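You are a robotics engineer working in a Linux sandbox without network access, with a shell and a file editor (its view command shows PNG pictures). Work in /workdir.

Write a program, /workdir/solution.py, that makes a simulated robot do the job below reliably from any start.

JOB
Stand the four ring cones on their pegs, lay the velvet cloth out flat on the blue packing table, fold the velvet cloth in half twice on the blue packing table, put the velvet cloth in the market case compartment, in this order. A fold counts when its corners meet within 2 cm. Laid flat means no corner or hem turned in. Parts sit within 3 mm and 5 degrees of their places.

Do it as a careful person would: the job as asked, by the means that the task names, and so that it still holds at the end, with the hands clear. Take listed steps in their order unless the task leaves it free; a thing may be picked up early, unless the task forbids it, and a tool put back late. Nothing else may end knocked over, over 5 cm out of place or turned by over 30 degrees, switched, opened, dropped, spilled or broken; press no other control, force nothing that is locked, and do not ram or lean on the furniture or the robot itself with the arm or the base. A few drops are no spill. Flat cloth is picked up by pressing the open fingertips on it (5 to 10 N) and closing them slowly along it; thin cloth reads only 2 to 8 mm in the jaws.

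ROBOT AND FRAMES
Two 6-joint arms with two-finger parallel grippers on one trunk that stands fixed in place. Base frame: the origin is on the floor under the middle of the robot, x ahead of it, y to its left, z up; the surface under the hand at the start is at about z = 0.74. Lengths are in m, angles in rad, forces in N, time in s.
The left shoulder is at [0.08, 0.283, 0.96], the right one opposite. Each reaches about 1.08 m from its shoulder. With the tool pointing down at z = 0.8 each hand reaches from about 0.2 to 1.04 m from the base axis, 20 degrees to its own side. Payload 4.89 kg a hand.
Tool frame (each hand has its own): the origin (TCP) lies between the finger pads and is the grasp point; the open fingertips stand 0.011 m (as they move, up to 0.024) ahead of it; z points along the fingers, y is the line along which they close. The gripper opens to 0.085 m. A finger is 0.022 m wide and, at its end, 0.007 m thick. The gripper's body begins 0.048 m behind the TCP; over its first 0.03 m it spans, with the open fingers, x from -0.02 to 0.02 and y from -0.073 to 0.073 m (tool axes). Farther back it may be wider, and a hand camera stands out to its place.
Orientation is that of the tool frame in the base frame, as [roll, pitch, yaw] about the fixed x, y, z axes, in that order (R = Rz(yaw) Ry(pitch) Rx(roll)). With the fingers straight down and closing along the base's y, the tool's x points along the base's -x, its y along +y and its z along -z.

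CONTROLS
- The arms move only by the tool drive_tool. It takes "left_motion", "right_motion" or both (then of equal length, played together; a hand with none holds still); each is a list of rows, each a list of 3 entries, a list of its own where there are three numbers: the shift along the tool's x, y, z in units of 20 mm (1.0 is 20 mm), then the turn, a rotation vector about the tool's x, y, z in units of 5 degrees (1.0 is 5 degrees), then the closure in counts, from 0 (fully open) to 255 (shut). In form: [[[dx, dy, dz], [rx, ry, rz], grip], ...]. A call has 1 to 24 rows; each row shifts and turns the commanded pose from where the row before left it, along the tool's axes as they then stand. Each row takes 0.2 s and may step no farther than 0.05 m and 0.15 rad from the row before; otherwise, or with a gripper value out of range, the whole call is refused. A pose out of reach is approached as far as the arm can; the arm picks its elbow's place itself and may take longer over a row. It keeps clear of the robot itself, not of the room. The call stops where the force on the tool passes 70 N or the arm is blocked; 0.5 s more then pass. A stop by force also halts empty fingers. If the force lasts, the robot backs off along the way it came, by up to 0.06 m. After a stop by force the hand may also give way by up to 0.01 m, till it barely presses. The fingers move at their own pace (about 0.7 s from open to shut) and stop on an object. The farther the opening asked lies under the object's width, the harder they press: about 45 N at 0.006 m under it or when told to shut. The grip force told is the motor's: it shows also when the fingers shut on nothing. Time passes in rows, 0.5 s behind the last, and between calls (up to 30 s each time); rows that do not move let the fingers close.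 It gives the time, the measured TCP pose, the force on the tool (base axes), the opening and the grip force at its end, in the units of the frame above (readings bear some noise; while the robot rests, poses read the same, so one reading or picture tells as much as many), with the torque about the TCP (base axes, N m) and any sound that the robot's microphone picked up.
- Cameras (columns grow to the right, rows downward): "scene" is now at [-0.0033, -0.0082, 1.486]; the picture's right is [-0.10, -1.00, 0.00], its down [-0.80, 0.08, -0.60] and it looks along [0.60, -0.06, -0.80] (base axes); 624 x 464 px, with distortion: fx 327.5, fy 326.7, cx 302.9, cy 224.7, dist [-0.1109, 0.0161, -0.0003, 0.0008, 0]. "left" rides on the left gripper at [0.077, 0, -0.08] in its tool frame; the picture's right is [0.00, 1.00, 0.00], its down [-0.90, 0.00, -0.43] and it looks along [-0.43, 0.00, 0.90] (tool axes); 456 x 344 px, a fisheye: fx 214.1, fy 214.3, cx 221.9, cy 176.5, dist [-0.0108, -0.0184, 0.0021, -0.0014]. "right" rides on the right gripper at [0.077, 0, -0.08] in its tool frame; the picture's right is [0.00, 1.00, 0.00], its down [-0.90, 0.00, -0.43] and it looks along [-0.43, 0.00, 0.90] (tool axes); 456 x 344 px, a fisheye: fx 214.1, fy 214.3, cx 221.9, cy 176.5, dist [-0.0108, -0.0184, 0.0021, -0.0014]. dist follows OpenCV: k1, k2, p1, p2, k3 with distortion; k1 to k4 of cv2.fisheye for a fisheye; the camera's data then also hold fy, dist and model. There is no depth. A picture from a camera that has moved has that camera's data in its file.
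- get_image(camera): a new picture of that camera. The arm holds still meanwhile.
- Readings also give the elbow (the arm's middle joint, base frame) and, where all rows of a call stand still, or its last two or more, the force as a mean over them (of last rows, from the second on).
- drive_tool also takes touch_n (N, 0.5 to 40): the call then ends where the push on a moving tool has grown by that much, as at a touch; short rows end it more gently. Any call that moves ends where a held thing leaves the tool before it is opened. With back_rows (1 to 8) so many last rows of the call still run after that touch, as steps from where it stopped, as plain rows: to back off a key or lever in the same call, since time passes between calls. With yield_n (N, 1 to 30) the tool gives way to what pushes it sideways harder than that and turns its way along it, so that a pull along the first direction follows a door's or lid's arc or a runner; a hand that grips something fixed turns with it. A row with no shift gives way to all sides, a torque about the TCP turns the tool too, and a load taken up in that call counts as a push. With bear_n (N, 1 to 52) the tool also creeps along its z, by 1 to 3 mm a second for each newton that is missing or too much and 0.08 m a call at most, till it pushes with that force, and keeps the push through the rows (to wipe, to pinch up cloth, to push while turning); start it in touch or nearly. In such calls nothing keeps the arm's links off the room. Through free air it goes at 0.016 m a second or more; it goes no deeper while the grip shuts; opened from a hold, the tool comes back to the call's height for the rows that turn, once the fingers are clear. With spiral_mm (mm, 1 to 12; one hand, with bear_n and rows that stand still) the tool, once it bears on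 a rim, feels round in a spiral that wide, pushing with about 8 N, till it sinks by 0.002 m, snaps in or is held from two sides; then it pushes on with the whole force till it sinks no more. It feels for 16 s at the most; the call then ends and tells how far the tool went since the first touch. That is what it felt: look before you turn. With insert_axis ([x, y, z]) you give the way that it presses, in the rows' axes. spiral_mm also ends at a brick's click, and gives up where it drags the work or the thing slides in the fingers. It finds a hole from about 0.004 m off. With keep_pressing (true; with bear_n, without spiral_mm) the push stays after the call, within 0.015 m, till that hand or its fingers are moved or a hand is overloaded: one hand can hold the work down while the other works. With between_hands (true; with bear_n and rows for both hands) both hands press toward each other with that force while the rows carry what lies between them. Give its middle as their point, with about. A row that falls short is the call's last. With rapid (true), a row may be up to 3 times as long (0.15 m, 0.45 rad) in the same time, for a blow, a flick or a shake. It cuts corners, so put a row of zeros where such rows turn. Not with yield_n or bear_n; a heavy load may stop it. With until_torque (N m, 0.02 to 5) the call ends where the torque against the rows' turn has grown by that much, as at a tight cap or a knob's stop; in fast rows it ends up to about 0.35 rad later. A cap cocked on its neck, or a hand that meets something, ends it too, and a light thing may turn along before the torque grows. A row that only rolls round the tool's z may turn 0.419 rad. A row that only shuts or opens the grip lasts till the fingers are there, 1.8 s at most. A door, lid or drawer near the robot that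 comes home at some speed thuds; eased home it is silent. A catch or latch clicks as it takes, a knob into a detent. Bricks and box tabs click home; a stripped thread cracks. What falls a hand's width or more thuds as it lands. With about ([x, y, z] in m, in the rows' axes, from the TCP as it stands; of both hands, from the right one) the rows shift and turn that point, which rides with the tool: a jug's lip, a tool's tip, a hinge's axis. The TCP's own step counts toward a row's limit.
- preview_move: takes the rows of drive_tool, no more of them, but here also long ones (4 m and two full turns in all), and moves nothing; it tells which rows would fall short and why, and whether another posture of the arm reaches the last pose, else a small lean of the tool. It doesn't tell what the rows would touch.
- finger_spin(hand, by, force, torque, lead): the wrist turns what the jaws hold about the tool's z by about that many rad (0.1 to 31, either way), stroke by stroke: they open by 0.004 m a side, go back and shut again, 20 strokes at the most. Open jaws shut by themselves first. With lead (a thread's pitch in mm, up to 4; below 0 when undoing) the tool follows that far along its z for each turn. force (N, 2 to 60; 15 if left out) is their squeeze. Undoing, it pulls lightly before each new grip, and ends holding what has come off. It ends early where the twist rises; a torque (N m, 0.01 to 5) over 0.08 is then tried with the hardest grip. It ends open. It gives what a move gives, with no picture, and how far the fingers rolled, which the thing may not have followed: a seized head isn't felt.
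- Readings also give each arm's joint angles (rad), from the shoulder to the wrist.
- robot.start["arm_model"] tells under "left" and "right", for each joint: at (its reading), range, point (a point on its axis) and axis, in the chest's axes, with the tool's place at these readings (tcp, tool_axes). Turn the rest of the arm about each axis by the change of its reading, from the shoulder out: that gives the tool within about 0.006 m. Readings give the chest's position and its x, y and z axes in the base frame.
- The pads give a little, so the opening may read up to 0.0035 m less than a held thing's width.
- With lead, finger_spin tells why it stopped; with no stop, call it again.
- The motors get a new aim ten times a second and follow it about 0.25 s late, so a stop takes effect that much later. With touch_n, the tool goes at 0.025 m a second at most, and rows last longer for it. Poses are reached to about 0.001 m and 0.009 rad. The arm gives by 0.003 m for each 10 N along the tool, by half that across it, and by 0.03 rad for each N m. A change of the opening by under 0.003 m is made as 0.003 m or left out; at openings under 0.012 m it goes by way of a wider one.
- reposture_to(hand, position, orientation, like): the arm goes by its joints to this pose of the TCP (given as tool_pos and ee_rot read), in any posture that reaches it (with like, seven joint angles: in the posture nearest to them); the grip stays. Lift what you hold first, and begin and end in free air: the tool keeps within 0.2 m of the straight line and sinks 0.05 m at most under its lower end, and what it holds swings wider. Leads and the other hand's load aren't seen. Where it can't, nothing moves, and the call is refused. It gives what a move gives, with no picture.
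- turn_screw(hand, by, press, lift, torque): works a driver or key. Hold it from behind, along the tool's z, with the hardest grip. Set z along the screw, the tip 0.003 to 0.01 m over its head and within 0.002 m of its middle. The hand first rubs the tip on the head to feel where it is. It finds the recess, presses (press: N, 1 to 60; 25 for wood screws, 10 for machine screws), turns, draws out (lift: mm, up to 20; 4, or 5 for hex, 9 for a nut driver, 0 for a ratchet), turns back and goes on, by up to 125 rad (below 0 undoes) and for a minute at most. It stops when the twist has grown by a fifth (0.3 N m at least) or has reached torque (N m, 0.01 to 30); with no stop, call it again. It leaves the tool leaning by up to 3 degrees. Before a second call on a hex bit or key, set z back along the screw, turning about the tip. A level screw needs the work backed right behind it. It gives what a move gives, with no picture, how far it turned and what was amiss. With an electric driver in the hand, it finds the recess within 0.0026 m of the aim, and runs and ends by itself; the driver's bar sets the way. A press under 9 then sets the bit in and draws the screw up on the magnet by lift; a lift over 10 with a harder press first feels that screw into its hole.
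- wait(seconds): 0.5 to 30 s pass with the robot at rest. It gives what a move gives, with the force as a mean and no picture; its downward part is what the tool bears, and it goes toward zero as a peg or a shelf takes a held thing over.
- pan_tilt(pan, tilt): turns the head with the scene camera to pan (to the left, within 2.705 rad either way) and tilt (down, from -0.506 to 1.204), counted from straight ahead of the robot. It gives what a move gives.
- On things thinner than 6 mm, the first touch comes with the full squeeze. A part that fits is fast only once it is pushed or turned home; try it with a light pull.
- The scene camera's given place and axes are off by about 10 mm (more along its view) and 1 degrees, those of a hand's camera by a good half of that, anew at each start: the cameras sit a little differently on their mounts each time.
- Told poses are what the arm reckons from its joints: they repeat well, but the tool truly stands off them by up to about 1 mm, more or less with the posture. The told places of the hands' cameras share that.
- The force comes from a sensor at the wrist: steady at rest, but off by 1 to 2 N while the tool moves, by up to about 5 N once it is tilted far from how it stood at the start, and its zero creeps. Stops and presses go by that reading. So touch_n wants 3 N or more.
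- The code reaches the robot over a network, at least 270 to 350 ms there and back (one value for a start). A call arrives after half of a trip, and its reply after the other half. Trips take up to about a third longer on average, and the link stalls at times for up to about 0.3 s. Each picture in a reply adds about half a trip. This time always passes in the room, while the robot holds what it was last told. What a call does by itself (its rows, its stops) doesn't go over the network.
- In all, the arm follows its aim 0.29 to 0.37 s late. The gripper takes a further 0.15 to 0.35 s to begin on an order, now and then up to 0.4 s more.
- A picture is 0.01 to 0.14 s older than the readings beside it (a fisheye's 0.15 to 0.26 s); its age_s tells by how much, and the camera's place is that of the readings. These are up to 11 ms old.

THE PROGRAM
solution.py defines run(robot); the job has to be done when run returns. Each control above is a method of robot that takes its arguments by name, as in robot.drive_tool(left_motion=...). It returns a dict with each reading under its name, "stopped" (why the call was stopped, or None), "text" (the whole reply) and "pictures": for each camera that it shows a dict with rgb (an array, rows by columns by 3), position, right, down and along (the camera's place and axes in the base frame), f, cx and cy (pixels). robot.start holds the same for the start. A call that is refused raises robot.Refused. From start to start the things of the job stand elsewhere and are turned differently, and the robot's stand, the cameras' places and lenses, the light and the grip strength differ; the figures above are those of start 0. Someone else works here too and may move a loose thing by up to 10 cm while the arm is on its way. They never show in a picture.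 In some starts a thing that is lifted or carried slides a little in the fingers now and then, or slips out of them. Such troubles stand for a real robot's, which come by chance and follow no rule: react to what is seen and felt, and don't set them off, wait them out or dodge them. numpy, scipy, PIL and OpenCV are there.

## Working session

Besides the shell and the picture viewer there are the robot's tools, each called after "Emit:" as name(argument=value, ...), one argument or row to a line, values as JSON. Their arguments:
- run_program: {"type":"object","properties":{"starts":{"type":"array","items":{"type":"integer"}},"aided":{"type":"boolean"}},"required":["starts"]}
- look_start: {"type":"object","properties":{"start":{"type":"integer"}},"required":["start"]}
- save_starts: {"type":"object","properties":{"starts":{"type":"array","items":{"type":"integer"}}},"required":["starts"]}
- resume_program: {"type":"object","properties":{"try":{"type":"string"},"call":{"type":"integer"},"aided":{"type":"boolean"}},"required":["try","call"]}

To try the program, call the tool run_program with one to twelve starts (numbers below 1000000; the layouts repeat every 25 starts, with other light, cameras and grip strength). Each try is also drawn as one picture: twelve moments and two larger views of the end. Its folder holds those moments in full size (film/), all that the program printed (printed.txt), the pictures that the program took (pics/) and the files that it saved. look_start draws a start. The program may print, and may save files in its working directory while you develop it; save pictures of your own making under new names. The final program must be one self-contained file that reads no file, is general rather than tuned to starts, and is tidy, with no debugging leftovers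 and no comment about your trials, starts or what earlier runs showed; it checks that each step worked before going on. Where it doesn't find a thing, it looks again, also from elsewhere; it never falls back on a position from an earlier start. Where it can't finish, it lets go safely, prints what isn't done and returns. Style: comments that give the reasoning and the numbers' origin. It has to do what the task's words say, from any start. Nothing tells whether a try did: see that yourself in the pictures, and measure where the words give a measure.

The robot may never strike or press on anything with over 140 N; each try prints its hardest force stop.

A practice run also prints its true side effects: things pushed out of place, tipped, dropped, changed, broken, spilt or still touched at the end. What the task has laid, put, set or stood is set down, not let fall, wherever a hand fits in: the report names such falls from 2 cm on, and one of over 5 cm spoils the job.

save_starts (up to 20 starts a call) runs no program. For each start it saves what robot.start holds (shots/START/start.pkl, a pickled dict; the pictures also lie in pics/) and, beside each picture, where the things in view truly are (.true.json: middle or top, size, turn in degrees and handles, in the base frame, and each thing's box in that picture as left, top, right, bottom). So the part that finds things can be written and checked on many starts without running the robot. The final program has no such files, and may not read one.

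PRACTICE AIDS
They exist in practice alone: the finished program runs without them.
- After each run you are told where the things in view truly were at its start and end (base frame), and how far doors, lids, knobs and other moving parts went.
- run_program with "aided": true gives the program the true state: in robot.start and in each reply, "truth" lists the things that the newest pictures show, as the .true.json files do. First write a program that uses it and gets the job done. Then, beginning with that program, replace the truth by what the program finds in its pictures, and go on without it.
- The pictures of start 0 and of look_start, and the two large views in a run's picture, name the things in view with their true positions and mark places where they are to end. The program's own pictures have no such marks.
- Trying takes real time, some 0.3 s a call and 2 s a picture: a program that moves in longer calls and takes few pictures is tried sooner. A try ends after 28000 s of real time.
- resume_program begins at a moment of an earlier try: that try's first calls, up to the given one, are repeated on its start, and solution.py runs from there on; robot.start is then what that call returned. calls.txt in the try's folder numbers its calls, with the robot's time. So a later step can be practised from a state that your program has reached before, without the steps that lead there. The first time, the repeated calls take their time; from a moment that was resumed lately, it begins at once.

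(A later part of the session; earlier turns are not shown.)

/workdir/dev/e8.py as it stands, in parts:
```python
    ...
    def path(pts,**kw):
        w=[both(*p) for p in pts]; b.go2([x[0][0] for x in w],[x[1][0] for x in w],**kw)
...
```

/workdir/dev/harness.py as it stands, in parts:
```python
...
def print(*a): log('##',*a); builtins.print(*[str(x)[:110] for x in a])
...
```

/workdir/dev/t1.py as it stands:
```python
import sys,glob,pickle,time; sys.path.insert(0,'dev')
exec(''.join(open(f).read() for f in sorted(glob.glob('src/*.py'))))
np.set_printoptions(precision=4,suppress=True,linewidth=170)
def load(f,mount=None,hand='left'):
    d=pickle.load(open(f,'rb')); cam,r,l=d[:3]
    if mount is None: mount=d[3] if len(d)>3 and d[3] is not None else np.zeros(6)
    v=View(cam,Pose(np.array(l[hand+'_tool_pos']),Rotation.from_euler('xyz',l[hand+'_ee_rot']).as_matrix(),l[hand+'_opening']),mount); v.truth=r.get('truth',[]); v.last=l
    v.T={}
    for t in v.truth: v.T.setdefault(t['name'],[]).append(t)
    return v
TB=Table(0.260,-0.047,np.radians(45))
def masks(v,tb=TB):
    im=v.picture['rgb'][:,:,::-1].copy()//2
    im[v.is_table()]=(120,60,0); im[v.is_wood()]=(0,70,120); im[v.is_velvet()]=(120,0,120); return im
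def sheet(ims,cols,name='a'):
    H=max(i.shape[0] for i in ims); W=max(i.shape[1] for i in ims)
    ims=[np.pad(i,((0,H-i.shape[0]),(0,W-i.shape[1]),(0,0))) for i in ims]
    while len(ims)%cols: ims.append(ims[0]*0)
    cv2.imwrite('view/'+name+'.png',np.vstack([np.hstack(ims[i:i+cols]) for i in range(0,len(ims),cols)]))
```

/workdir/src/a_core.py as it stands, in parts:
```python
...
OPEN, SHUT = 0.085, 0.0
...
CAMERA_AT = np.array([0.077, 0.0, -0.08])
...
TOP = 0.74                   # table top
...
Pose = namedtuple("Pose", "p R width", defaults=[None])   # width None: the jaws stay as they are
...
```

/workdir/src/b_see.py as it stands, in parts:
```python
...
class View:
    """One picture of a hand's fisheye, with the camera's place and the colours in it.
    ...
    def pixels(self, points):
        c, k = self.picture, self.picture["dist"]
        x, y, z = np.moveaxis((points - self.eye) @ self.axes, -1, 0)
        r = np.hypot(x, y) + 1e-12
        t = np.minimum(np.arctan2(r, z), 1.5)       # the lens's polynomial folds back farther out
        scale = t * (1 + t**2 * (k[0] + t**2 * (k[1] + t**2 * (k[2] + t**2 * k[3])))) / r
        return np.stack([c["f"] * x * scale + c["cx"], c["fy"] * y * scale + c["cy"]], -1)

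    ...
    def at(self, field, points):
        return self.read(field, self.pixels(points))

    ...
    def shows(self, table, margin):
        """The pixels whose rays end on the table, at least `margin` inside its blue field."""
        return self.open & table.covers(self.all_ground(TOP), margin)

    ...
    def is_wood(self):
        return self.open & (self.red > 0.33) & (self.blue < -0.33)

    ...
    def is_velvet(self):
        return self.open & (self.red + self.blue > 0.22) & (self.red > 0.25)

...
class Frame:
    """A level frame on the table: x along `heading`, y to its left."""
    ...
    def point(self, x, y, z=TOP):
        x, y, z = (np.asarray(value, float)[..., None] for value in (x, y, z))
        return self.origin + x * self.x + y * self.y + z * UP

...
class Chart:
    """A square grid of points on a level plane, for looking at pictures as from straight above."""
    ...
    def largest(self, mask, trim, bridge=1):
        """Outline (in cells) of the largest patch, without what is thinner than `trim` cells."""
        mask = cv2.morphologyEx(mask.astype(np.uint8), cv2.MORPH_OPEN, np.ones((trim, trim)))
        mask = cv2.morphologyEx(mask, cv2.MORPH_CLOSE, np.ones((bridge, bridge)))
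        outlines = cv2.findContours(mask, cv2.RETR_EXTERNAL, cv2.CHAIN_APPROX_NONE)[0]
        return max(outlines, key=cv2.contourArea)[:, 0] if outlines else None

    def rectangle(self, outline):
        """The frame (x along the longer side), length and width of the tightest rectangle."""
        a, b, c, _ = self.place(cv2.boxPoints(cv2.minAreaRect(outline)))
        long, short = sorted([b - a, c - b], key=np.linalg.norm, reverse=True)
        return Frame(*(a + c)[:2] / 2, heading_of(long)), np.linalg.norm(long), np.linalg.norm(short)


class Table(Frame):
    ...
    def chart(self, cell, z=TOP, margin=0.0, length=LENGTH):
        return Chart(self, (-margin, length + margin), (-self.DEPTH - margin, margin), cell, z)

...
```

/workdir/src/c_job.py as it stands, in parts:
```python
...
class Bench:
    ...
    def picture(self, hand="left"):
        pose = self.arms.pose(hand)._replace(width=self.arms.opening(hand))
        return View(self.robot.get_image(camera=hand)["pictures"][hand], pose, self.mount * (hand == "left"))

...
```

Emit:
run_program(
  starts=[100,101,102,103,104,105,106,107,108,109,110,111],
  aided=false,
)

```text
start 100: the program ran to its end; ended at 791 s after 324 calls; force stops 0; side effects: none; picture: runs/071_start100/film.png
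truly, at the start (base frame, m): market case middle [0.651, 0.161, 0.756], turned -134.0 degrees; ring cone middle [0.792, 0.075, 0.786], turned 134.0 degrees; ring cone middle [0.746, 0.03, 0.786], turned 134.0 degrees; ring cone middle [0.7, -0.015, 0.786], turned 134.0 degrees; ring cone middle [0.655, -0.059, 0.786], turned 134.0 degrees; velvet cloth middle [0.949, 0.301, 0.755], its own corners [[0.97, 0.364, 0.741], [0.883, 0.323, 0.741], [0.879, 0.163, 0.741], [1.029, 0.34, 0.741]], 35% lying open; blue packing table top [0.902, 0.23, 0.74], turned 135.0 degrees; market case compartment top [0.624, 0.133, 0.746], turned -134.0 degrees; grey cone board middle [0.723, 0.008, 0.743], turned -136.0 degrees
truly, at the end (base frame, m): market case middle [0.649, 0.167, 0.756], turned -132.0 degrees; ring cone middle [0.657, 0.292, 0.786], turned -94.0 degrees; ring cone middle [0.695, 0.257, 0.786], turned -134.0 degrees; ring cone middle [0.734, 0.222, 0.786], turned -135.0 degrees; ring cone middle [0.773, 0.187, 0.786], turned 145.0 degrees; velvet cloth middle [0.621, 0.138, 0.753], its own corners [[0.525, 0.143, 0.756], [0.526, 0.154, 0.747], [0.522, 0.151, 0.748], [0.526, 0.145, 0.751]], 25% lying open; blue packing table top [0.902, 0.23, 0.74], turned 135.0 degrees; market case compartment top [0.622, 0.138, 0.746], turned -132.0 degrees; grey cone board middle [0.724, 0.008, 0.743], turned -135.0 degrees
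cloth, trying again: a hand has no cloth, or too much of it
The cones are on their pegs, and the cloth lies folded twice in the compartment.

start 101: the program ran to its end; ended at 653 s after 276 calls; force stops 0; side effects: none; picture: runs/071_start101/film.png
truly, at the start (base frame, m): market case middle [0.65, 0.161, 0.756], turned -139.0 degrees; ring cone middle [0.883, 0.089, 0.786], turned 148.0 degrees; ring cone middle [0.848, 0.034, 0.786], turned 148.0 degrees; ring cone middle [0.814, -0.02, 0.786], turned 148.0 degrees; ring cone middle [0.78, -0.074, 0.786], turned 148.0 degrees; velvet cloth middle [0.949, 0.301, 0.755], its own corners [[0.97, 0.364, 0.741], [0.883, 0.323, 0.741], [0.879, 0.163, 0.741], [1.029, 0.34, 0.741]], 35% lying open; blue packing table top [0.902, 0.23, 0.74], turned 135.0 degrees; market case compartment top [0.621, 0.135, 0.746], turned -139.0 degrees; grey cone board middle [0.831, 0.007, 0.743], turned -122.0 degrees
truly, at the end (base frame, m): market case middle [0.646, 0.167, 0.756], turned -136.0 degrees; ring cone middle [0.663, 0.291, 0.786], turned 179.0 degrees; ring cone middle [0.699, 0.254, 0.786], turned 139.0 degrees; ring cone middle [0.735, 0.216, 0.786], turned 135.0 degrees; ring cone middle [0.771, 0.179, 0.786], turned 149.0 degrees; velvet cloth middle [0.616, 0.14, 0.753], its own corners [[0.522, 0.156, 0.753], [0.524, 0.166, 0.747], [0.519, 0.163, 0.747], [0.523, 0.159, 0.751]], 25% lying open; blue packing table top [0.902, 0.23, 0.74], turned 135.0 degrees; market case compartment top [0.617, 0.14, 0.746], turned -136.0 degrees; grey cone board middle [0.831, 0.007, 0.743], turned -122.0 degrees
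The cones are on their pegs, and the cloth lies folded twice in the compartment.

start 102: the program ran to its end; ended at 706 s after 290 calls; force stops 0; side effects: none; picture: runs/071_start102/film.png
truly, at the start (base frame, m): market case middle [0.619, 0.114, 0.756], turned -133.0 degrees; ring cone middle [0.862, 0.078, 0.786], turned 135.0 degrees; ring cone middle [0.816, 0.033, 0.786], turned 135.0 degrees; ring cone middle [0.771, -0.012, 0.786], turned 135.0 degrees; ring cone middle [0.725, -0.057, 0.786], turned 135.0 degrees; velvet cloth middle [0.949, 0.301, 0.755], its own corners [[0.97, 0.364, 0.741], [0.883, 0.323, 0.741], [0.879, 0.163, 0.741], [1.029, 0.34, 0.741]], 35% lying open; blue packing table top [0.902, 0.23, 0.74], turned 135.0 degrees; market case compartment top [0.593, 0.085, 0.746], turned -133.0 degrees; grey cone board middle [0.794, 0.011, 0.743], turned -135.0 degrees
truly, at the end (base frame, m): market case middle [0.623, 0.113, 0.756], turned -133.0 degrees; ring cone middle [0.632, 0.238, 0.786], turned -176.0 degrees; ring cone middle [0.67, 0.203, 0.786], turned -135.0 degrees; ring cone middle [0.708, 0.168, 0.786], turned -134.0 degrees; ring cone middle [0.747, 0.133, 0.786], turned 146.0 degrees; velvet cloth middle [0.597, 0.085, 0.751], its own corners [[0.503, 0.093, 0.757], [0.498, 0.095, 0.747], [0.495, 0.092, 0.749], [0.504, 0.094, 0.751]], 26% lying open; blue packing table top [0.902, 0.23, 0.74], turned 135.0 degrees; market case compartment top [0.596, 0.085, 0.746], turned -133.0 degrees; grey cone board middle [0.794, 0.01, 0.743], turned -135.0 degrees
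The cones are on their pegs, and the cloth lies folded twice in the compartment.

start 103: the program ran to its end; ended at 685 s after 282 calls; force stops 0; side effects: none; picture: runs/071_start103/film.png
truly, at the start (base frame, m): market case middle [0.611, 0.132, 0.756], turned -137.0 degrees; ring cone middle [0.868, 0.091, 0.786], turned 140.0 degrees; ring cone middle [0.827, 0.042, 0.786], turned 140.0 degrees; ring cone middle [0.786, -0.007, 0.786], turned 140.0 degrees; ring cone middle [0.745, -0.056, 0.786], turned 140.0 degrees; velvet cloth middle [0.949, 0.301, 0.755], its own corners [[0.97, 0.364, 0.741], [0.883, 0.323, 0.741], [0.879, 0.163, 0.741], [1.029, 0.34, 0.741]], 35% lying open; blue packing table top [0.902, 0.23, 0.74], turned 135.0 degrees; market case compartment top [0.583, 0.105, 0.746], turned -137.0 degrees
truly, at the end (base frame, m): market case middle [0.606, 0.132, 0.756], turned -137.0 degrees; ring cone middle [0.624, 0.256, 0.786], turned 171.0 degrees; ring cone middle [0.66, 0.218, 0.786], turned 131.0 degrees; ring cone middle [0.695, 0.18, 0.786], turned 130.0 degrees; ring cone middle [0.731, 0.143, 0.786], turned 140.0 degrees; velvet cloth middle [0.579, 0.108, 0.751], its own corners [[0.485, 0.12, 0.755], [0.481, 0.126, 0.747], [0.478, 0.124, 0.748], [0.487, 0.123, 0.75]], 26% lying open; blue packing table top [0.902, 0.23, 0.74], turned 135.0 degrees; market case compartment top [0.578, 0.105, 0.746], turned -137.0 degrees; grey cone board middle [0.806, 0.019, 0.743], turned -131.0 degrees
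The cones are on their pegs, and the cloth lies folded twice in the compartment.

start 104: the program ran to its end; ended at 655 s after 279 calls; force stops 0; side effects: none; picture: runs/071_start104/film.png
truly, at the start (base frame, m): market case middle [0.619, 0.106, 0.756], turned -137.0 degrees; ring cone middle [0.921, 0.118, 0.786], turned 144.0 degrees; ring cone middle [0.884, 0.066, 0.786], turned 144.0 degrees; ring cone middle [0.846, 0.014, 0.786], turned 144.0 degrees; ring cone middle [0.809, -0.038, 0.786], turned 144.0 degrees; velvet cloth middle [0.949, 0.301, 0.755], its own corners [[0.97, 0.364, 0.741], [0.883, 0.323, 0.741], [0.879, 0.163, 0.741], [1.029, 0.34, 0.741]], 35% lying open; blue packing table top [0.902, 0.23, 0.74], turned 135.0 degrees; market case compartment top [0.59, 0.079, 0.746], turned -137.0 degrees
truly, at the end (base frame, m): market case middle [0.621, 0.11, 0.756], turned -137.0 degrees; ring cone middle [0.639, 0.234, 0.786], turned -99.0 degrees; ring cone middle [0.676, 0.196, 0.786], turned 135.0 degrees; ring cone middle [0.711, 0.158, 0.786], turned 135.0 degrees; ring cone middle [0.746, 0.12, 0.786], turned 145.0 degrees; velvet cloth middle [0.591, 0.083, 0.753], its own corners [[0.497, 0.099, 0.755], [0.497, 0.106, 0.747], [0.494, 0.104, 0.748], [0.497, 0.101, 0.751]], 25% lying open; blue packing table top [0.902, 0.23, 0.74], turned 135.0 degrees; market case compartment top [0.593, 0.083, 0.746], turned -137.0 degrees; grey cone board middle [0.865, 0.04, 0.743], turned -126.0 degrees
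The cones are on their pegs, and the cloth lies folded twice in the compartment.

start 105: the program ran to its end; ended at 680 s after 285 calls; force stops 0; side effects: none; picture: runs/071_start105/film.png
truly, at the start (base frame, m): market case middle [0.671, 0.18, 0.756], turned -135.0 degrees; ring cone middle [0.9, 0.088, 0.786], turned 141.0 degrees; ring cone middle [0.859, 0.038, 0.786], turned 141.0 degrees; ring cone middle [0.819, -0.012, 0.786], turned 141.0 degrees; ring cone middle [0.778, -0.061, 0.786], turned 141.0 degrees; velvet cloth middle [0.949, 0.301, 0.755], its own corners [[0.97, 0.364, 0.741], [0.883, 0.323, 0.741], [0.879, 0.163, 0.741], [1.029, 0.34, 0.741]], 35% lying open; blue packing table top [0.902, 0.23, 0.74], turned 135.0 degrees; market case compartment top [0.643, 0.152, 0.746], turned -135.0 degrees
truly, at the end (base frame, m): market case middle [0.672, 0.182, 0.756], turned -135.0 degrees; ring cone middle [0.685, 0.306, 0.786], turned 172.0 degrees; ring cone middle [0.722, 0.27, 0.786], turned 131.0 degrees; ring cone middle [0.759, 0.233, 0.786], turned 131.0 degrees; ring cone middle [0.796, 0.197, 0.786], turned 145.0 degrees; velvet cloth middle [0.642, 0.156, 0.75], its own corners [[0.547, 0.164, 0.757], [0.541, 0.165, 0.747], [0.541, 0.164, 0.748], [0.547, 0.164, 0.751]], 26% lying open; blue packing table top [0.902, 0.23, 0.74], turned 135.0 degrees; market case compartment top [0.644, 0.154, 0.746], turned -135.0 degrees; grey cone board middle [0.839, 0.013, 0.743], turned -129.0 degrees
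The cones are on their pegs, and the cloth lies folded twice in the compartment.

start 106: the program ran to its end; ended at 635 s after 270 calls; force stops 0; side effects: none; picture: runs/071_start106/film.png
truly, at the start (base frame, m): market case middle [0.632, 0.122, 0.756], turned -138.0 degrees; ring cone middle [0.857, 0.073, 0.786], turned 143.0 degrees; ring cone middle [0.819, 0.022, 0.786], turned 143.0 degrees; ring cone middle [0.781, -0.029, 0.786], turned 143.0 degrees; ring cone middle [0.743, -0.081, 0.786], turned 143.0 degrees; velvet cloth middle [0.949, 0.301, 0.755], its own corners [[0.97, 0.364, 0.741], [0.883, 0.323, 0.741], [0.879, 0.163, 0.741], [1.029, 0.34, 0.741]], 35% lying open; blue packing table top [0.902, 0.23, 0.74], turned 135.0 degrees; market case compartment top [0.603, 0.096, 0.746], turned -138.0 degrees; grey cone board middle [0.8, -0.004, 0.743], turned -127.0 degrees
truly, at the end (base frame, m): market case middle [0.629, 0.122, 0.756], turned -138.0 degrees; ring cone middle [0.65, 0.245, 0.786], turned 174.0 degrees; ring cone middle [0.684, 0.207, 0.786], turned 134.0 degrees; ring cone middle [0.719, 0.168, 0.786], turned 133.0 degrees; ring cone middle [0.754, 0.13, 0.786], turned 143.0 degrees; velvet cloth middle [0.599, 0.1, 0.751], its own corners [[0.504, 0.113, 0.755], [0.502, 0.12, 0.747], [0.498, 0.118, 0.748], [0.504, 0.115, 0.751]], 26% lying open; blue packing table top [0.902, 0.23, 0.74], turned 135.0 degrees; market case compartment top [0.601, 0.096, 0.746], turned -138.0 degrees; grey cone board middle [0.8, -0.004, 0.743], turned -127.0 degrees
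The cones are on their pegs, and the cloth lies folded twice in the compartment.

start 107: the program ran to its end; ended at 670 s after 279 calls; force stops 0; side effects: none; picture: runs/071_start107/film.png
truly, at the start (base frame, m): market case middle [0.637, 0.131, 0.756], turned -139.0 degrees; ring cone middle [0.871, 0.097, 0.786], turned 143.0 degrees; ring cone middle [0.832, 0.045, 0.786], turned 143.0 degrees; ring cone middle [0.794, -0.006, 0.786], turned 143.0 degrees; ring cone middle [0.755, -0.057, 0.786], turned 143.0 degrees; velvet cloth middle [0.949, 0.301, 0.755], its own corners [[0.97, 0.364, 0.741], [0.883, 0.323, 0.741], [0.879, 0.163, 0.741], [1.029, 0.34, 0.741]], 35% lying open; blue packing table top [0.902, 0.23, 0.74], turned 135.0 degrees; market case compartment top [0.608, 0.106, 0.746], turned -139.0 degrees
truly, at the end (base frame, m): market case middle [0.644, 0.135, 0.756], turned -140.0 degrees; ring cone middle [0.669, 0.257, 0.786], turned 172.0 degrees; ring cone middle [0.703, 0.218, 0.786], turned 132.0 degrees; ring cone middle [0.736, 0.178, 0.786], turned 132.0 degrees; ring cone middle [0.77, 0.138, 0.786], turned 141.0 degrees; velvet cloth middle [0.613, 0.107, 0.752], its own corners [[0.519, 0.128, 0.756], [0.523, 0.135, 0.747], [0.52, 0.134, 0.748], [0.52, 0.13, 0.751]], 25% lying open; blue packing table top [0.902, 0.23, 0.74], turned 135.0 degrees; market case compartment top [0.614, 0.11, 0.746], turned -140.0 degrees; grey cone board middle [0.813, 0.02, 0.743], turned -127.0 degrees
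The cones are on their pegs, and the cloth lies folded twice in the compartment.

start 108: the program ran to its end; ended at 618 s after 268 calls; force stops 0; side effects: none; picture: runs/071_start108/film.png
truly, at the start (base frame, m): market case middle [0.643, 0.166, 0.756], turned -137.0 degrees; ring cone middle [0.87, 0.102, 0.786], turned 153.0 degrees; ring cone middle [0.84, 0.045, 0.786], turned 153.0 degrees; ring cone middle [0.811, -0.012, 0.786], turned 153.0 degrees; ring cone middle [0.782, -0.069, 0.786], turned 153.0 degrees; velvet cloth middle [0.949, 0.301, 0.755], its own corners [[0.97, 0.364, 0.741], [0.883, 0.323, 0.741], [0.879, 0.163, 0.741], [1.029, 0.34, 0.741]], 35% lying open; blue packing table top [0.902, 0.23, 0.74], turned 135.0 degrees; market case compartment top [0.614, 0.14, 0.746], turned -137.0 degrees; grey cone board middle [0.826, 0.017, 0.743], turned -117.0 degrees
truly, at the end (base frame, m): market case middle [0.644, 0.164, 0.756], turned -137.0 degrees; ring cone middle [0.663, 0.288, 0.786], turned 173.0 degrees; ring cone middle [0.699, 0.25, 0.786], turned 133.0 degrees; ring cone middle [0.734, 0.212, 0.786], turned 133.0 degrees; ring cone middle [0.769, 0.174, 0.786], turned 153.0 degrees; velvet cloth middle [0.616, 0.139, 0.751], its own corners [[0.522, 0.156, 0.757], [0.516, 0.155, 0.747], [0.513, 0.153, 0.748], [0.523, 0.156, 0.753]], 27% lying open; blue packing table top [0.902, 0.23, 0.74], turned 135.0 degrees; market case compartment top [0.616, 0.138, 0.746], turned -137.0 degrees; grey cone board middle [0.826, 0.017, 0.743], turned -117.0 degrees
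The cones are on their pegs, and the cloth lies folded twice in the compartment.

start 109: the program ran to its end; ended at 668 s after 292 calls; force stops 0; side effects: none; picture: runs/071_start109/film.png
truly, at the start (base frame, m): market case middle [0.61, 0.112, 0.756], turned -140.0 degrees; ring cone middle [0.88, 0.115, 0.786], turned 136.0 degrees; ring cone middle [0.836, 0.069, 0.786], turned 136.0 degrees; ring cone middle [0.791, 0.023, 0.786], turned 136.0 degrees; ring cone middle [0.747, -0.023, 0.786], turned 136.0 degrees; velvet cloth middle [0.949, 0.301, 0.755], its own corners [[0.97, 0.364, 0.741], [0.883, 0.323, 0.741], [0.879, 0.163, 0.741], [1.029, 0.34, 0.741]], 35% lying open; blue packing table top [0.902, 0.23, 0.74], turned 135.0 degrees; market case compartment top [0.58, 0.087, 0.746], turned -140.0 degrees; grey cone board middle [0.814, 0.046, 0.743], turned -134.0 degrees
truly, at the end (base frame, m): market case middle [0.612, 0.112, 0.756], turned -141.0 degrees; ring cone middle [0.64, 0.234, 0.786], turned 174.0 degrees; ring cone middle [0.672, 0.194, 0.786], turned 135.0 degrees; ring cone middle [0.705, 0.154, 0.786], turned 135.0 degrees; ring cone middle [0.737, 0.113, 0.786], turned 172.0 degrees; velvet cloth middle [0.58, 0.084, 0.754], its own corners [[0.488, 0.105, 0.755], [0.489, 0.117, 0.747], [0.485, 0.114, 0.75], [0.489, 0.11, 0.751]], 24% lying open; blue packing table top [0.902, 0.23, 0.74], turned 135.0 degrees; market case compartment top [0.582, 0.088, 0.746], turned -141.0 degrees; grey cone board middle [0.814, 0.046, 0.743], turned -134.0 degrees
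cones, trying again: something slipped from the fingers
The cones are on their pegs, and the cloth lies folded twice in the compartment.

start 110: the program ran to its end; ended at 767 s after 302 calls; force stops 0; side effects: none; picture: runs/071_start110/film.png
truly, at the start (base frame, m): market case middle [0.62, 0.135, 0.756], turned -137.0 degrees; ring cone middle [0.881, 0.029, 0.786], turned 121.0 degrees; ring cone middle [0.826, -0.004, 0.786], turned 121.0 degrees; ring cone middle [0.771, -0.036, 0.786], turned 121.0 degrees; ring cone middle [0.716, -0.069, 0.786], turned 121.0 degrees; velvet cloth middle [0.949, 0.301, 0.755], its own corners [[0.97, 0.364, 0.741], [0.883, 0.323, 0.741], [0.879, 0.163, 0.741], [1.029, 0.34, 0.741]], 35% lying open; blue packing table top [0.902, 0.23, 0.74], turned 135.0 degrees; market case compartment top [0.592, 0.109, 0.746], turned -137.0 degrees; grey cone board middle [0.799, -0.02, 0.743], turned -149.0 degrees
truly, at the end (base frame, m): market case middle [0.623, 0.136, 0.756], turned -137.0 degrees; ring cone middle [0.643, 0.26, 0.786], turned -111.0 degrees; ring cone middle [0.678, 0.222, 0.786], turned -150.0 degrees; ring cone middle [0.713, 0.183, 0.786], turned -148.0 degrees; ring cone middle [0.749, 0.145, 0.786], turned 121.0 degrees; velvet cloth middle [0.595, 0.11, 0.751], its own corners [[0.5, 0.125, 0.753], [0.497, 0.128, 0.747], [0.496, 0.126, 0.748], [0.5, 0.126, 0.75]], 26% lying open; blue packing table top [0.902, 0.23, 0.74], turned 135.0 degrees; market case compartment top [0.595, 0.11, 0.746], turned -137.0 degrees; grey cone board middle [0.798, -0.02, 0.743], turned -148.0 degrees
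The cones are on their pegs, and the cloth lies folded twice in the compartment.

start 111: the program ran to its end; ended at 616 s after 263 calls; force stops 0; side effects: none; picture: runs/071_start111/film.png
truly, at the start (base frame, m): market case middle [0.651, 0.178, 0.756], turned -135.0 degrees; ring cone middle [0.86, 0.099, 0.786], turned 150.0 degrees; ring cone middle [0.828, 0.043, 0.786], turned 150.0 degrees; ring cone middle [0.796, -0.012, 0.786], turned 150.0 degrees; ring cone middle [0.763, -0.067, 0.786], turned 150.0 degrees; velvet cloth middle [0.949, 0.301, 0.755], its own corners [[0.97, 0.364, 0.741], [0.883, 0.323, 0.741], [0.879, 0.163, 0.741], [1.029, 0.34, 0.741]], 35% lying open; blue packing table top [0.902, 0.23, 0.74], turned 135.0 degrees; market case compartment top [0.624, 0.151, 0.746], turned -135.0 degrees; grey cone board middle [0.812, 0.016, 0.743], turned -120.0 degrees
truly, at the end (base frame, m): market case middle [0.655, 0.18, 0.756], turned -135.0 degrees; ring cone middle [0.669, 0.304, 0.786], turned 179.0 degrees; ring cone middle [0.706, 0.268, 0.786], turned 130.0 degrees; ring cone middle [0.743, 0.231, 0.786], turned 139.0 degrees; ring cone middle [0.779, 0.194, 0.786], turned 150.0 degrees; velvet cloth middle [0.627, 0.155, 0.751], its own corners [[0.533, 0.167, 0.757], [0.528, 0.168, 0.747], [0.526, 0.166, 0.751], [0.533, 0.169, 0.753]], 26% lying open; blue packing table top [0.902, 0.23, 0.74], turned 135.0 degrees; market case compartment top [0.627, 0.152, 0.746], turned -135.0 degrees; grey cone board middle [0.812, 0.016, 0.743], turned -120.0 degrees
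The cones are on their pegs, and the cloth lies folded twice in the compartment.
```

```bash
cd /workdir; ls runs/071_start100; python3 - <<'E'
import numpy as np
R={100:((0.649,0.167,-132),[(0.657,0.292),(0.695,0.257),(0.734,0.222),(0.773,0.187)],[[0.525,0.143,0.756],[0.526,0.154,0.747],[0.522,0.151,0.748],[0.526,0.145,0.751]]),
101:((0.646,0.167,-136),[(0.663,0.291),(0.699,0.254),(0.735,0.216),(0.771,0.179)],[[0.522,0.156,0.753],[0.524,0.166,0.747],[0.519,0.163,0.747],[0.523,0.159,0.751]]),
102:((0.623,0.113,-133),[(0.632,0.238),(0.67,0.203),(0.708,0.168),(0.747,0.133)],[[0.503,0.093,0.757],[0.498,0.095,0.747],[0.495,0.092,0.749],[0.504,0.094,0.751]]),
103:((0.606,0.132,-137),[(0.624,0.256),(0.66,0.218),(0.695,0.18),(0.731,0.143)],[[0.485,0.12,0.755],[0.481,0.126,0.747],[0.478,0.124,0.748],[0.487,0.123,0.75]]),
104:((0.621,0.11,-137),[(0.639,0.234),(0.676,0.196),(0.711,0.158),(0.746,0.12)],[[0.497,0.099,0.755],[0.497,0.106,0.747],[0.494,0.104,0.748],[0.497,0.101,0.751]]),
105:((0.672,0.182,-135),[(0.685,0.306),(0.722,0.27),(0.759,0.233),(0.796,0.197)],[[0.547,0.164,0.757],[0.541,0.165,0.747],[0.541,0.164,0.748],[0.547,0.164,0.751]]),
106:((0.629,0.122,-138),[(0.65,0.245),(0.684,0.207),(0.719,0.168),(0.754,0.13)],[[0.504,0.113,0.755],[0.502,0.12,0.747],[0.498,0.118,0.748],[0.504,0.115,0.751]]),
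107:((0.644,0.135,-140),[(0.669,0.257),(0.703,0.218),(0.736,0.178),(0.77,0.138)],[[0.519,0.128,0.756],[0.523,0.135,0.747],[0.52,0.134,0.748],[0.52,0.13,0.751]]),
108:((0.644,0.164,-137),[(0.663,0.288),(0.699,0.25),(0.734,0.212),(0.769,0.174)],[[0.522,0.156,0.757],[0.516,0.155,0.747],[0.513,0.153,0.748],[0.523,0.156,0.753]]),
109:((0.612,0.112,-141),[(0.64,0.234),(0.672,0.194),(0.705,0.154),(0.737,0.113)],[[0.488,0.105,0.755],[0.489,0.117,0.747],[0.485,0.114,0.75],[0.489,0.11,0.751]]),
110:((0.623,0.136,-137),[(0.643,0.26),(0.678,0.222),(0.713,0.183),(0.749,0.145)],[[0.5,0.125,0.753],[0.497,0.128,0.747],[0.496,0.126,0.748],[0.5,0.126,0.75]]),
111:((0.655,0.18,-135),[(0.669,0.304),(0.706,0.268),(0.743,0.231),(0.779,0.194)],[[0.533,0.167,0.757],[0.528,0.168,0.747],[0.526,0.166,0.751],[0.533,0.169,0.753]])}
for s,(c,k,q) in R.items():
    h=np.radians(c[2]+180); X=np.array([np.cos(h),np.sin(h)]); Y=np.array([-X[1],X[0]])
    P=[np.array(c[:2])+0.098*X+y*Y for y in (0.078,0.026,-0.026,-0.078)]
    q=np.array(q); print(s,'cone off mm',round(1000*max(min(np.linalg.norm(p-np.array(x)) for x in k) for p in P),1),'corner gap mm',round(1000*np.linalg.norm(q[:,None]-q[None],axis=2).max(),1))
E
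```

```text
calls.txt
film
film.png
pics
printed.txt
solution.py
100 cone off mm 0.8 corner gap mm 14.2
101 cone off mm 0.7 corner gap mm 11.8
102 cone off mm 1.5 corner gap mm 11.4
103 cone off mm 1.2 corner gap mm 10.8
104 cone off mm 1.1 corner gap mm 10.6
105 cone off mm 1.2 corner gap mm 11.7
106 cone off mm 0.7 corner gap mm 10.8
107 cone off mm 0.8 corner gap mm 12.1
108 cone off mm 1.1 corner gap mm 13.1
109 cone off mm 1.0 corner gap mm 14.5
110 cone off mm 1.5 corner gap mm 7.3
111 cone off mm 0.5 corner gap mm 11.2
```

View /workdir/runs/071_start100/film.png

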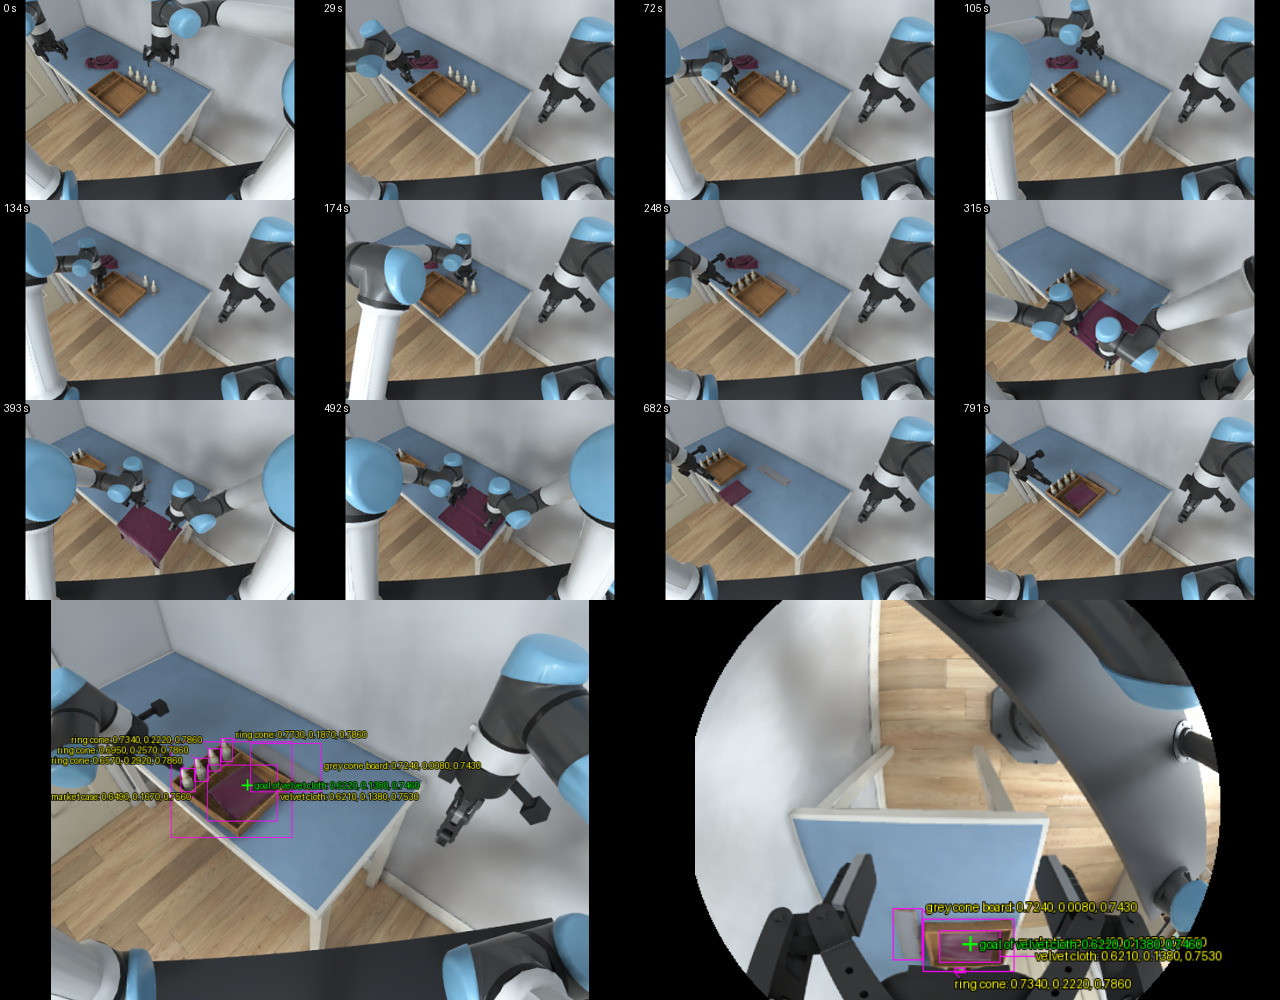

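```bash
cd /workdir; ls runs/071_start100/pics | head -5; ls runs/071_start100/pics | wc -l; f=$(ls runs/071_start100/pics/*.json | tail -1); cat $f | head -c 900; echo; sed -n 395,500p src/d_cloth.py
```

```text
000_left.json
000_left.png
000_right.json
000_right.png
000_scene.json
156
{"position": [0.6033, 0.2532, 1.0396], "right": [-0.7022, -0.712, 0.0038], "down": [-0.712, 0.7022, 0.0054], "along": [-0.0066, 0.001, -1.0], "f": 214.1, "cx": 221.9, "cy": 176.5, "fy": 214.3, "dist": [-0.0108, -0.0184, 0.0021, -0.0014], "model": "fisheye", "age_s": 0.182}
        inward = 0.02 * np.cross(UP, across)
        heading = heading_of(across)
        poses = {"left": fingertips_at(left - 0.03 * across + inward, down(heading - np.pi / 2), SHUT),
                 "right": fingertips_at(right + 0.03 * across + inward, down(heading), SHUT)}
        bench.travel(**{hand: raised(pose, 0.04) for hand, pose in poses.items()})
        self.make_sure(cloth, left)
        arms.move({hand: [raised(pose, 0.002)] for hand, pose in poses.items()}, step=0.015)
        self.press(HANDS, self.STEADY)
        # What is missing of the rear hem's length hangs over the table's end.
        hidden = np.clip(CLOTH_SIDE - np.linalg.norm(left - right), 0.0, 0.04)
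        goal = table.point(self.FLAT_AT[0] + hidden / 2, self.FLAT_AT[1] - CLOTH_SIDE / 2 + 0.02, self.pair()[0][2])
        self.carry(table.x, [goal], step=0.012, bear_n=self.STEADY)
        arms.lift(HANDS, 0.05, step=0.02)
        bench.park("right")


class ClothWork(Spreading):
    """Steps two to four. Each round looks at the cloth and does what its outline calls for.

    The table's front edge serves twice: cloth that is drawn on over it comes to lie straight, and
    cloth that juts out over it can be taken by its faces, with all its layers and without a crease."""
    # Nearer than this along the front edge, a level left hand would bring its wrist into the trunk.
    EDGE_X = 0.5
    BITE_Y = RIM + 0.0025          # the fingertips stay just clear of the table's edge
    # By the number of folds: the outline's length, and the greatest width and length that it can
    # have while the corners meet. Corners 2 cm apart add 1 cm across a crease and 2 cm along it.
    FOLDED = {1: (0.301, 0.166, 0.319), 2: (0.153, 0.161, 0.161)}
    # Two layers read 2.2 mm or more in the jaws and four 3.5; with one fewer it is 1.5 and 3.2.
    LEAST_OPENING = {2: 0.0021, 4: 0.0034}

    def __init__(self, bench):
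        super().__init__(bench)
        self.case_home = bench.near_wall()
        self.open_side = None      # the way in which the hems of the first fold face
        self.misses = 0            # grips in a row at the edge that have left out a layer

    def run(self):
        for _ in range(40):
            try:
                if self.advance(self.find()):
                    return
            except Mishap as mishap:
                print("cloth, trying again:", mishap)
                self.set_down()
        raise Unfinished("the cloth didn't come to lie as it should")

    def advance(self, cloth):
        """Check what has been done so far and take the next step. Returns whether none was left."""
        while self.folds and not self.is_folded(cloth):
            self.folds -= 1
        bench, case = self.bench, self.bench.case
        # How far each point of the outline lies beyond the compartment's walls, taken at their outer faces.
        x, y = case.local(cloth.points).T
        beyond = np.max([-CASE_LENGTH / 2 - x, x - DIVIDER_X - WALL / 2, np.abs(y) - CASE_WIDTH / 2], axis=0)
        if self.folds == 2 and beyond.max() < 0:
            return not self.tidy()
        if self.folds == 2 and beyond.max() < 0.035:
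            self.drag(cloth, cloth.middle, case.x, 0.0, [case.point(COMPARTMENT_X, 0.0)])
        elif in_case(bench.case, cloth.points).sum() > 100:
            self.fetch(cloth, sorted(cloth.corners(), key=lambda corner: in_case(bench.case, corner.point)))
        elif self.folds == 2:
            self.stow(cloth)
        elif self.folds == 1:
            self.second_fold(cloth)
        elif self.flatten(cloth):
            self.first_fold(cloth)
        return False

    def is_folded(self, cloth):
        # In the case, shade and the rounder lie of its creases add up to 7 mm to the outline.
        width, length = np.array(cloth.size()) - 0.007 * in_case(self.bench.case, cloth.middle)
        _, widest, longest = self.FOLDED[self.folds]
        # Up to 35 mm of its length may hang over the table's edge, out of sight.
        return width < widest and length < longest and cloth.area > CLOTH_SIDE / 2 * (CLOTH_SIDE / self.folds - 0.04)

    def first_fold(self, cloth):
        """Lift the cloth along its middle line, so that the halves hang together; then hang it
        beyond the table's front edge and draw it back on."""
        arms, table = self.arms, self.table
        a, b, c, d = cloth.hems(table.y)
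        left, right = (a + d) / 2, (b + c) / 2
        across = unit(left - right)
        # A narrow pinch, 30 mm inside the hems, raises a single ridge.
        self.pinch(cloth, {"left": fingertips_at(left - 0.03 * across, down(heading_of(-across)), 0.044),
                           "right": fingertips_at(right + 0.03 * across, down(heading_of(across)), 0.044)}, 6, True)
        self.folds, self.open_side = 1, table.y
        middle, span = self.pair()
        self.carry(span, [middle + 0.03 * UP, middle + 0.155 * UP], step=0.02)
        x = table.local(middle)[0]
        self.carry(table.x, [table.point(x, y, z) for y, z in ((0.04, 0.915), (0.04, 0.785), (0.0, 0.775), (-0.18, 0.772))],
                   step=0.02)
        # The finger that follows brushes the pinched ridge down.
        arms.hold(HANDS, 0.04)
        self.carry(table.x, [table.point(x, -0.21, z) for z in (0.782, 0.85)], step=0.02)
        self.bench.park("right")

    def edgewise(self, frame, x, y, z, pitch, width=None):
        """The hand with its fingertips at a place in `frame`, pointing to the rear and `pitch`
        degrees down, and its jaws one above the other."""
        rear = frame.heading - np.pi / 2
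        R = down(frame.heading, np.radians(90 - pitch), rear)
        return Pose(frame.point(x, y, TOP + z) - TIP_SHUT * R[:, 2], R, width)

    def bring_to_edge(self, cloth, end, side, jut, inside):
        """Slide the folded cloth till its edge that faces `end` juts out over the table's front edge,
        with EDGE_X lying `inside` its edge that faces `side`. Returns a frame at the place for the
```

```bash
cd /workdir; cat > dev/t26.py <<'E'
# contact sheet of the flat, once-folded, twice-folded and stowed cloth of each try (from its own pictures)
import sys,json,os; sys.path.insert(0,'dev')
from t1 import *
rows=[]
for d in sys.argv[1:]:
    found={}
    for f in sorted(glob.glob('runs/'+d+'/pics/*_left.png'))[12:]:
        c=json.load(open(f[:-3]+'json')); c['rgb']=cv2.imread(f)[:,:,::-1]
        if c['along'][2]>-0.97 or c['position'][2]<0.93: continue
        A=np.column_stack([c[k] for k in ('right','down','along')]); M=np.array([[0,1,0],[-0.9026,0,-0.4305],[-0.4305,0,0.9026]]).T; R=A@M.T
        v=View(c,Pose(np.array(c['position'])-R@CAMERA_AT,R,OPEN),np.zeros(6))
        ch=TB.chart(0.001,TOP+0.003,0.03,0.9); o=ch.largest(v.at(v.is_velvet()&v.shows(TB,-0.03),ch.points)>0.5,5,5)
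        if o is None: continue
        fr,l,w=ch.rectangle(o); fill=cv2.contourArea(o)*1e-6/(l*w)
        wood=v.at(v.is_wood(),fr.point(np.array([-1,1,0,0])*(l/2+0.015),np.array([0,0,-1,1])*(w/2+0.015))).mean()
        k='flat' if w>0.28 and l<0.33 else 'one' if 0.27<l<0.33 and 0.135<w<0.18 and fill>0.88 else ('case' if wood>0.7 else 'two') if l<0.18 and w>0.13 and fill>0.85 else None
        if k and not (k in('one','two') and k in found and 0): found[k]=(v,fr,l,w,fill,os.path.basename(f)[:3])
    row=[]
    for k,h in (('flat',0.17),('one',0.17),('two',0.1),('case',0.13)):
        if k not in found: row.append(np.zeros((240,240,3),np.uint8)); continue
        v,fr,l,w,fill,n=found[k]; ch=Chart(Frame(*fr.origin[:2],TB.heading),(-h,h-1e-9),(-h,h-1e-9),h/120,TOP+0.003)
        px=v.pixels(ch.points[::-1]).astype(np.float32); im=cv2.remap(v.picture['rgb'][:,:,::-1].copy(),px[...,0],px[...,1],cv2.INTER_CUBIC)[:240,:240]
        im=(255*(im/255.)**0.7).astype(np.uint8); cv2.putText(im,'%s %s %dx%d %.2f'%(d[9:],n,l*1000,w*1000,fill),(2,11),0,0.42,(0,255,255),1); row.append(im)
    rows+=row
sheet(rows,8)
E
python3 dev/t26.py 071_start1{00..11}
```

```text
(no output)
```

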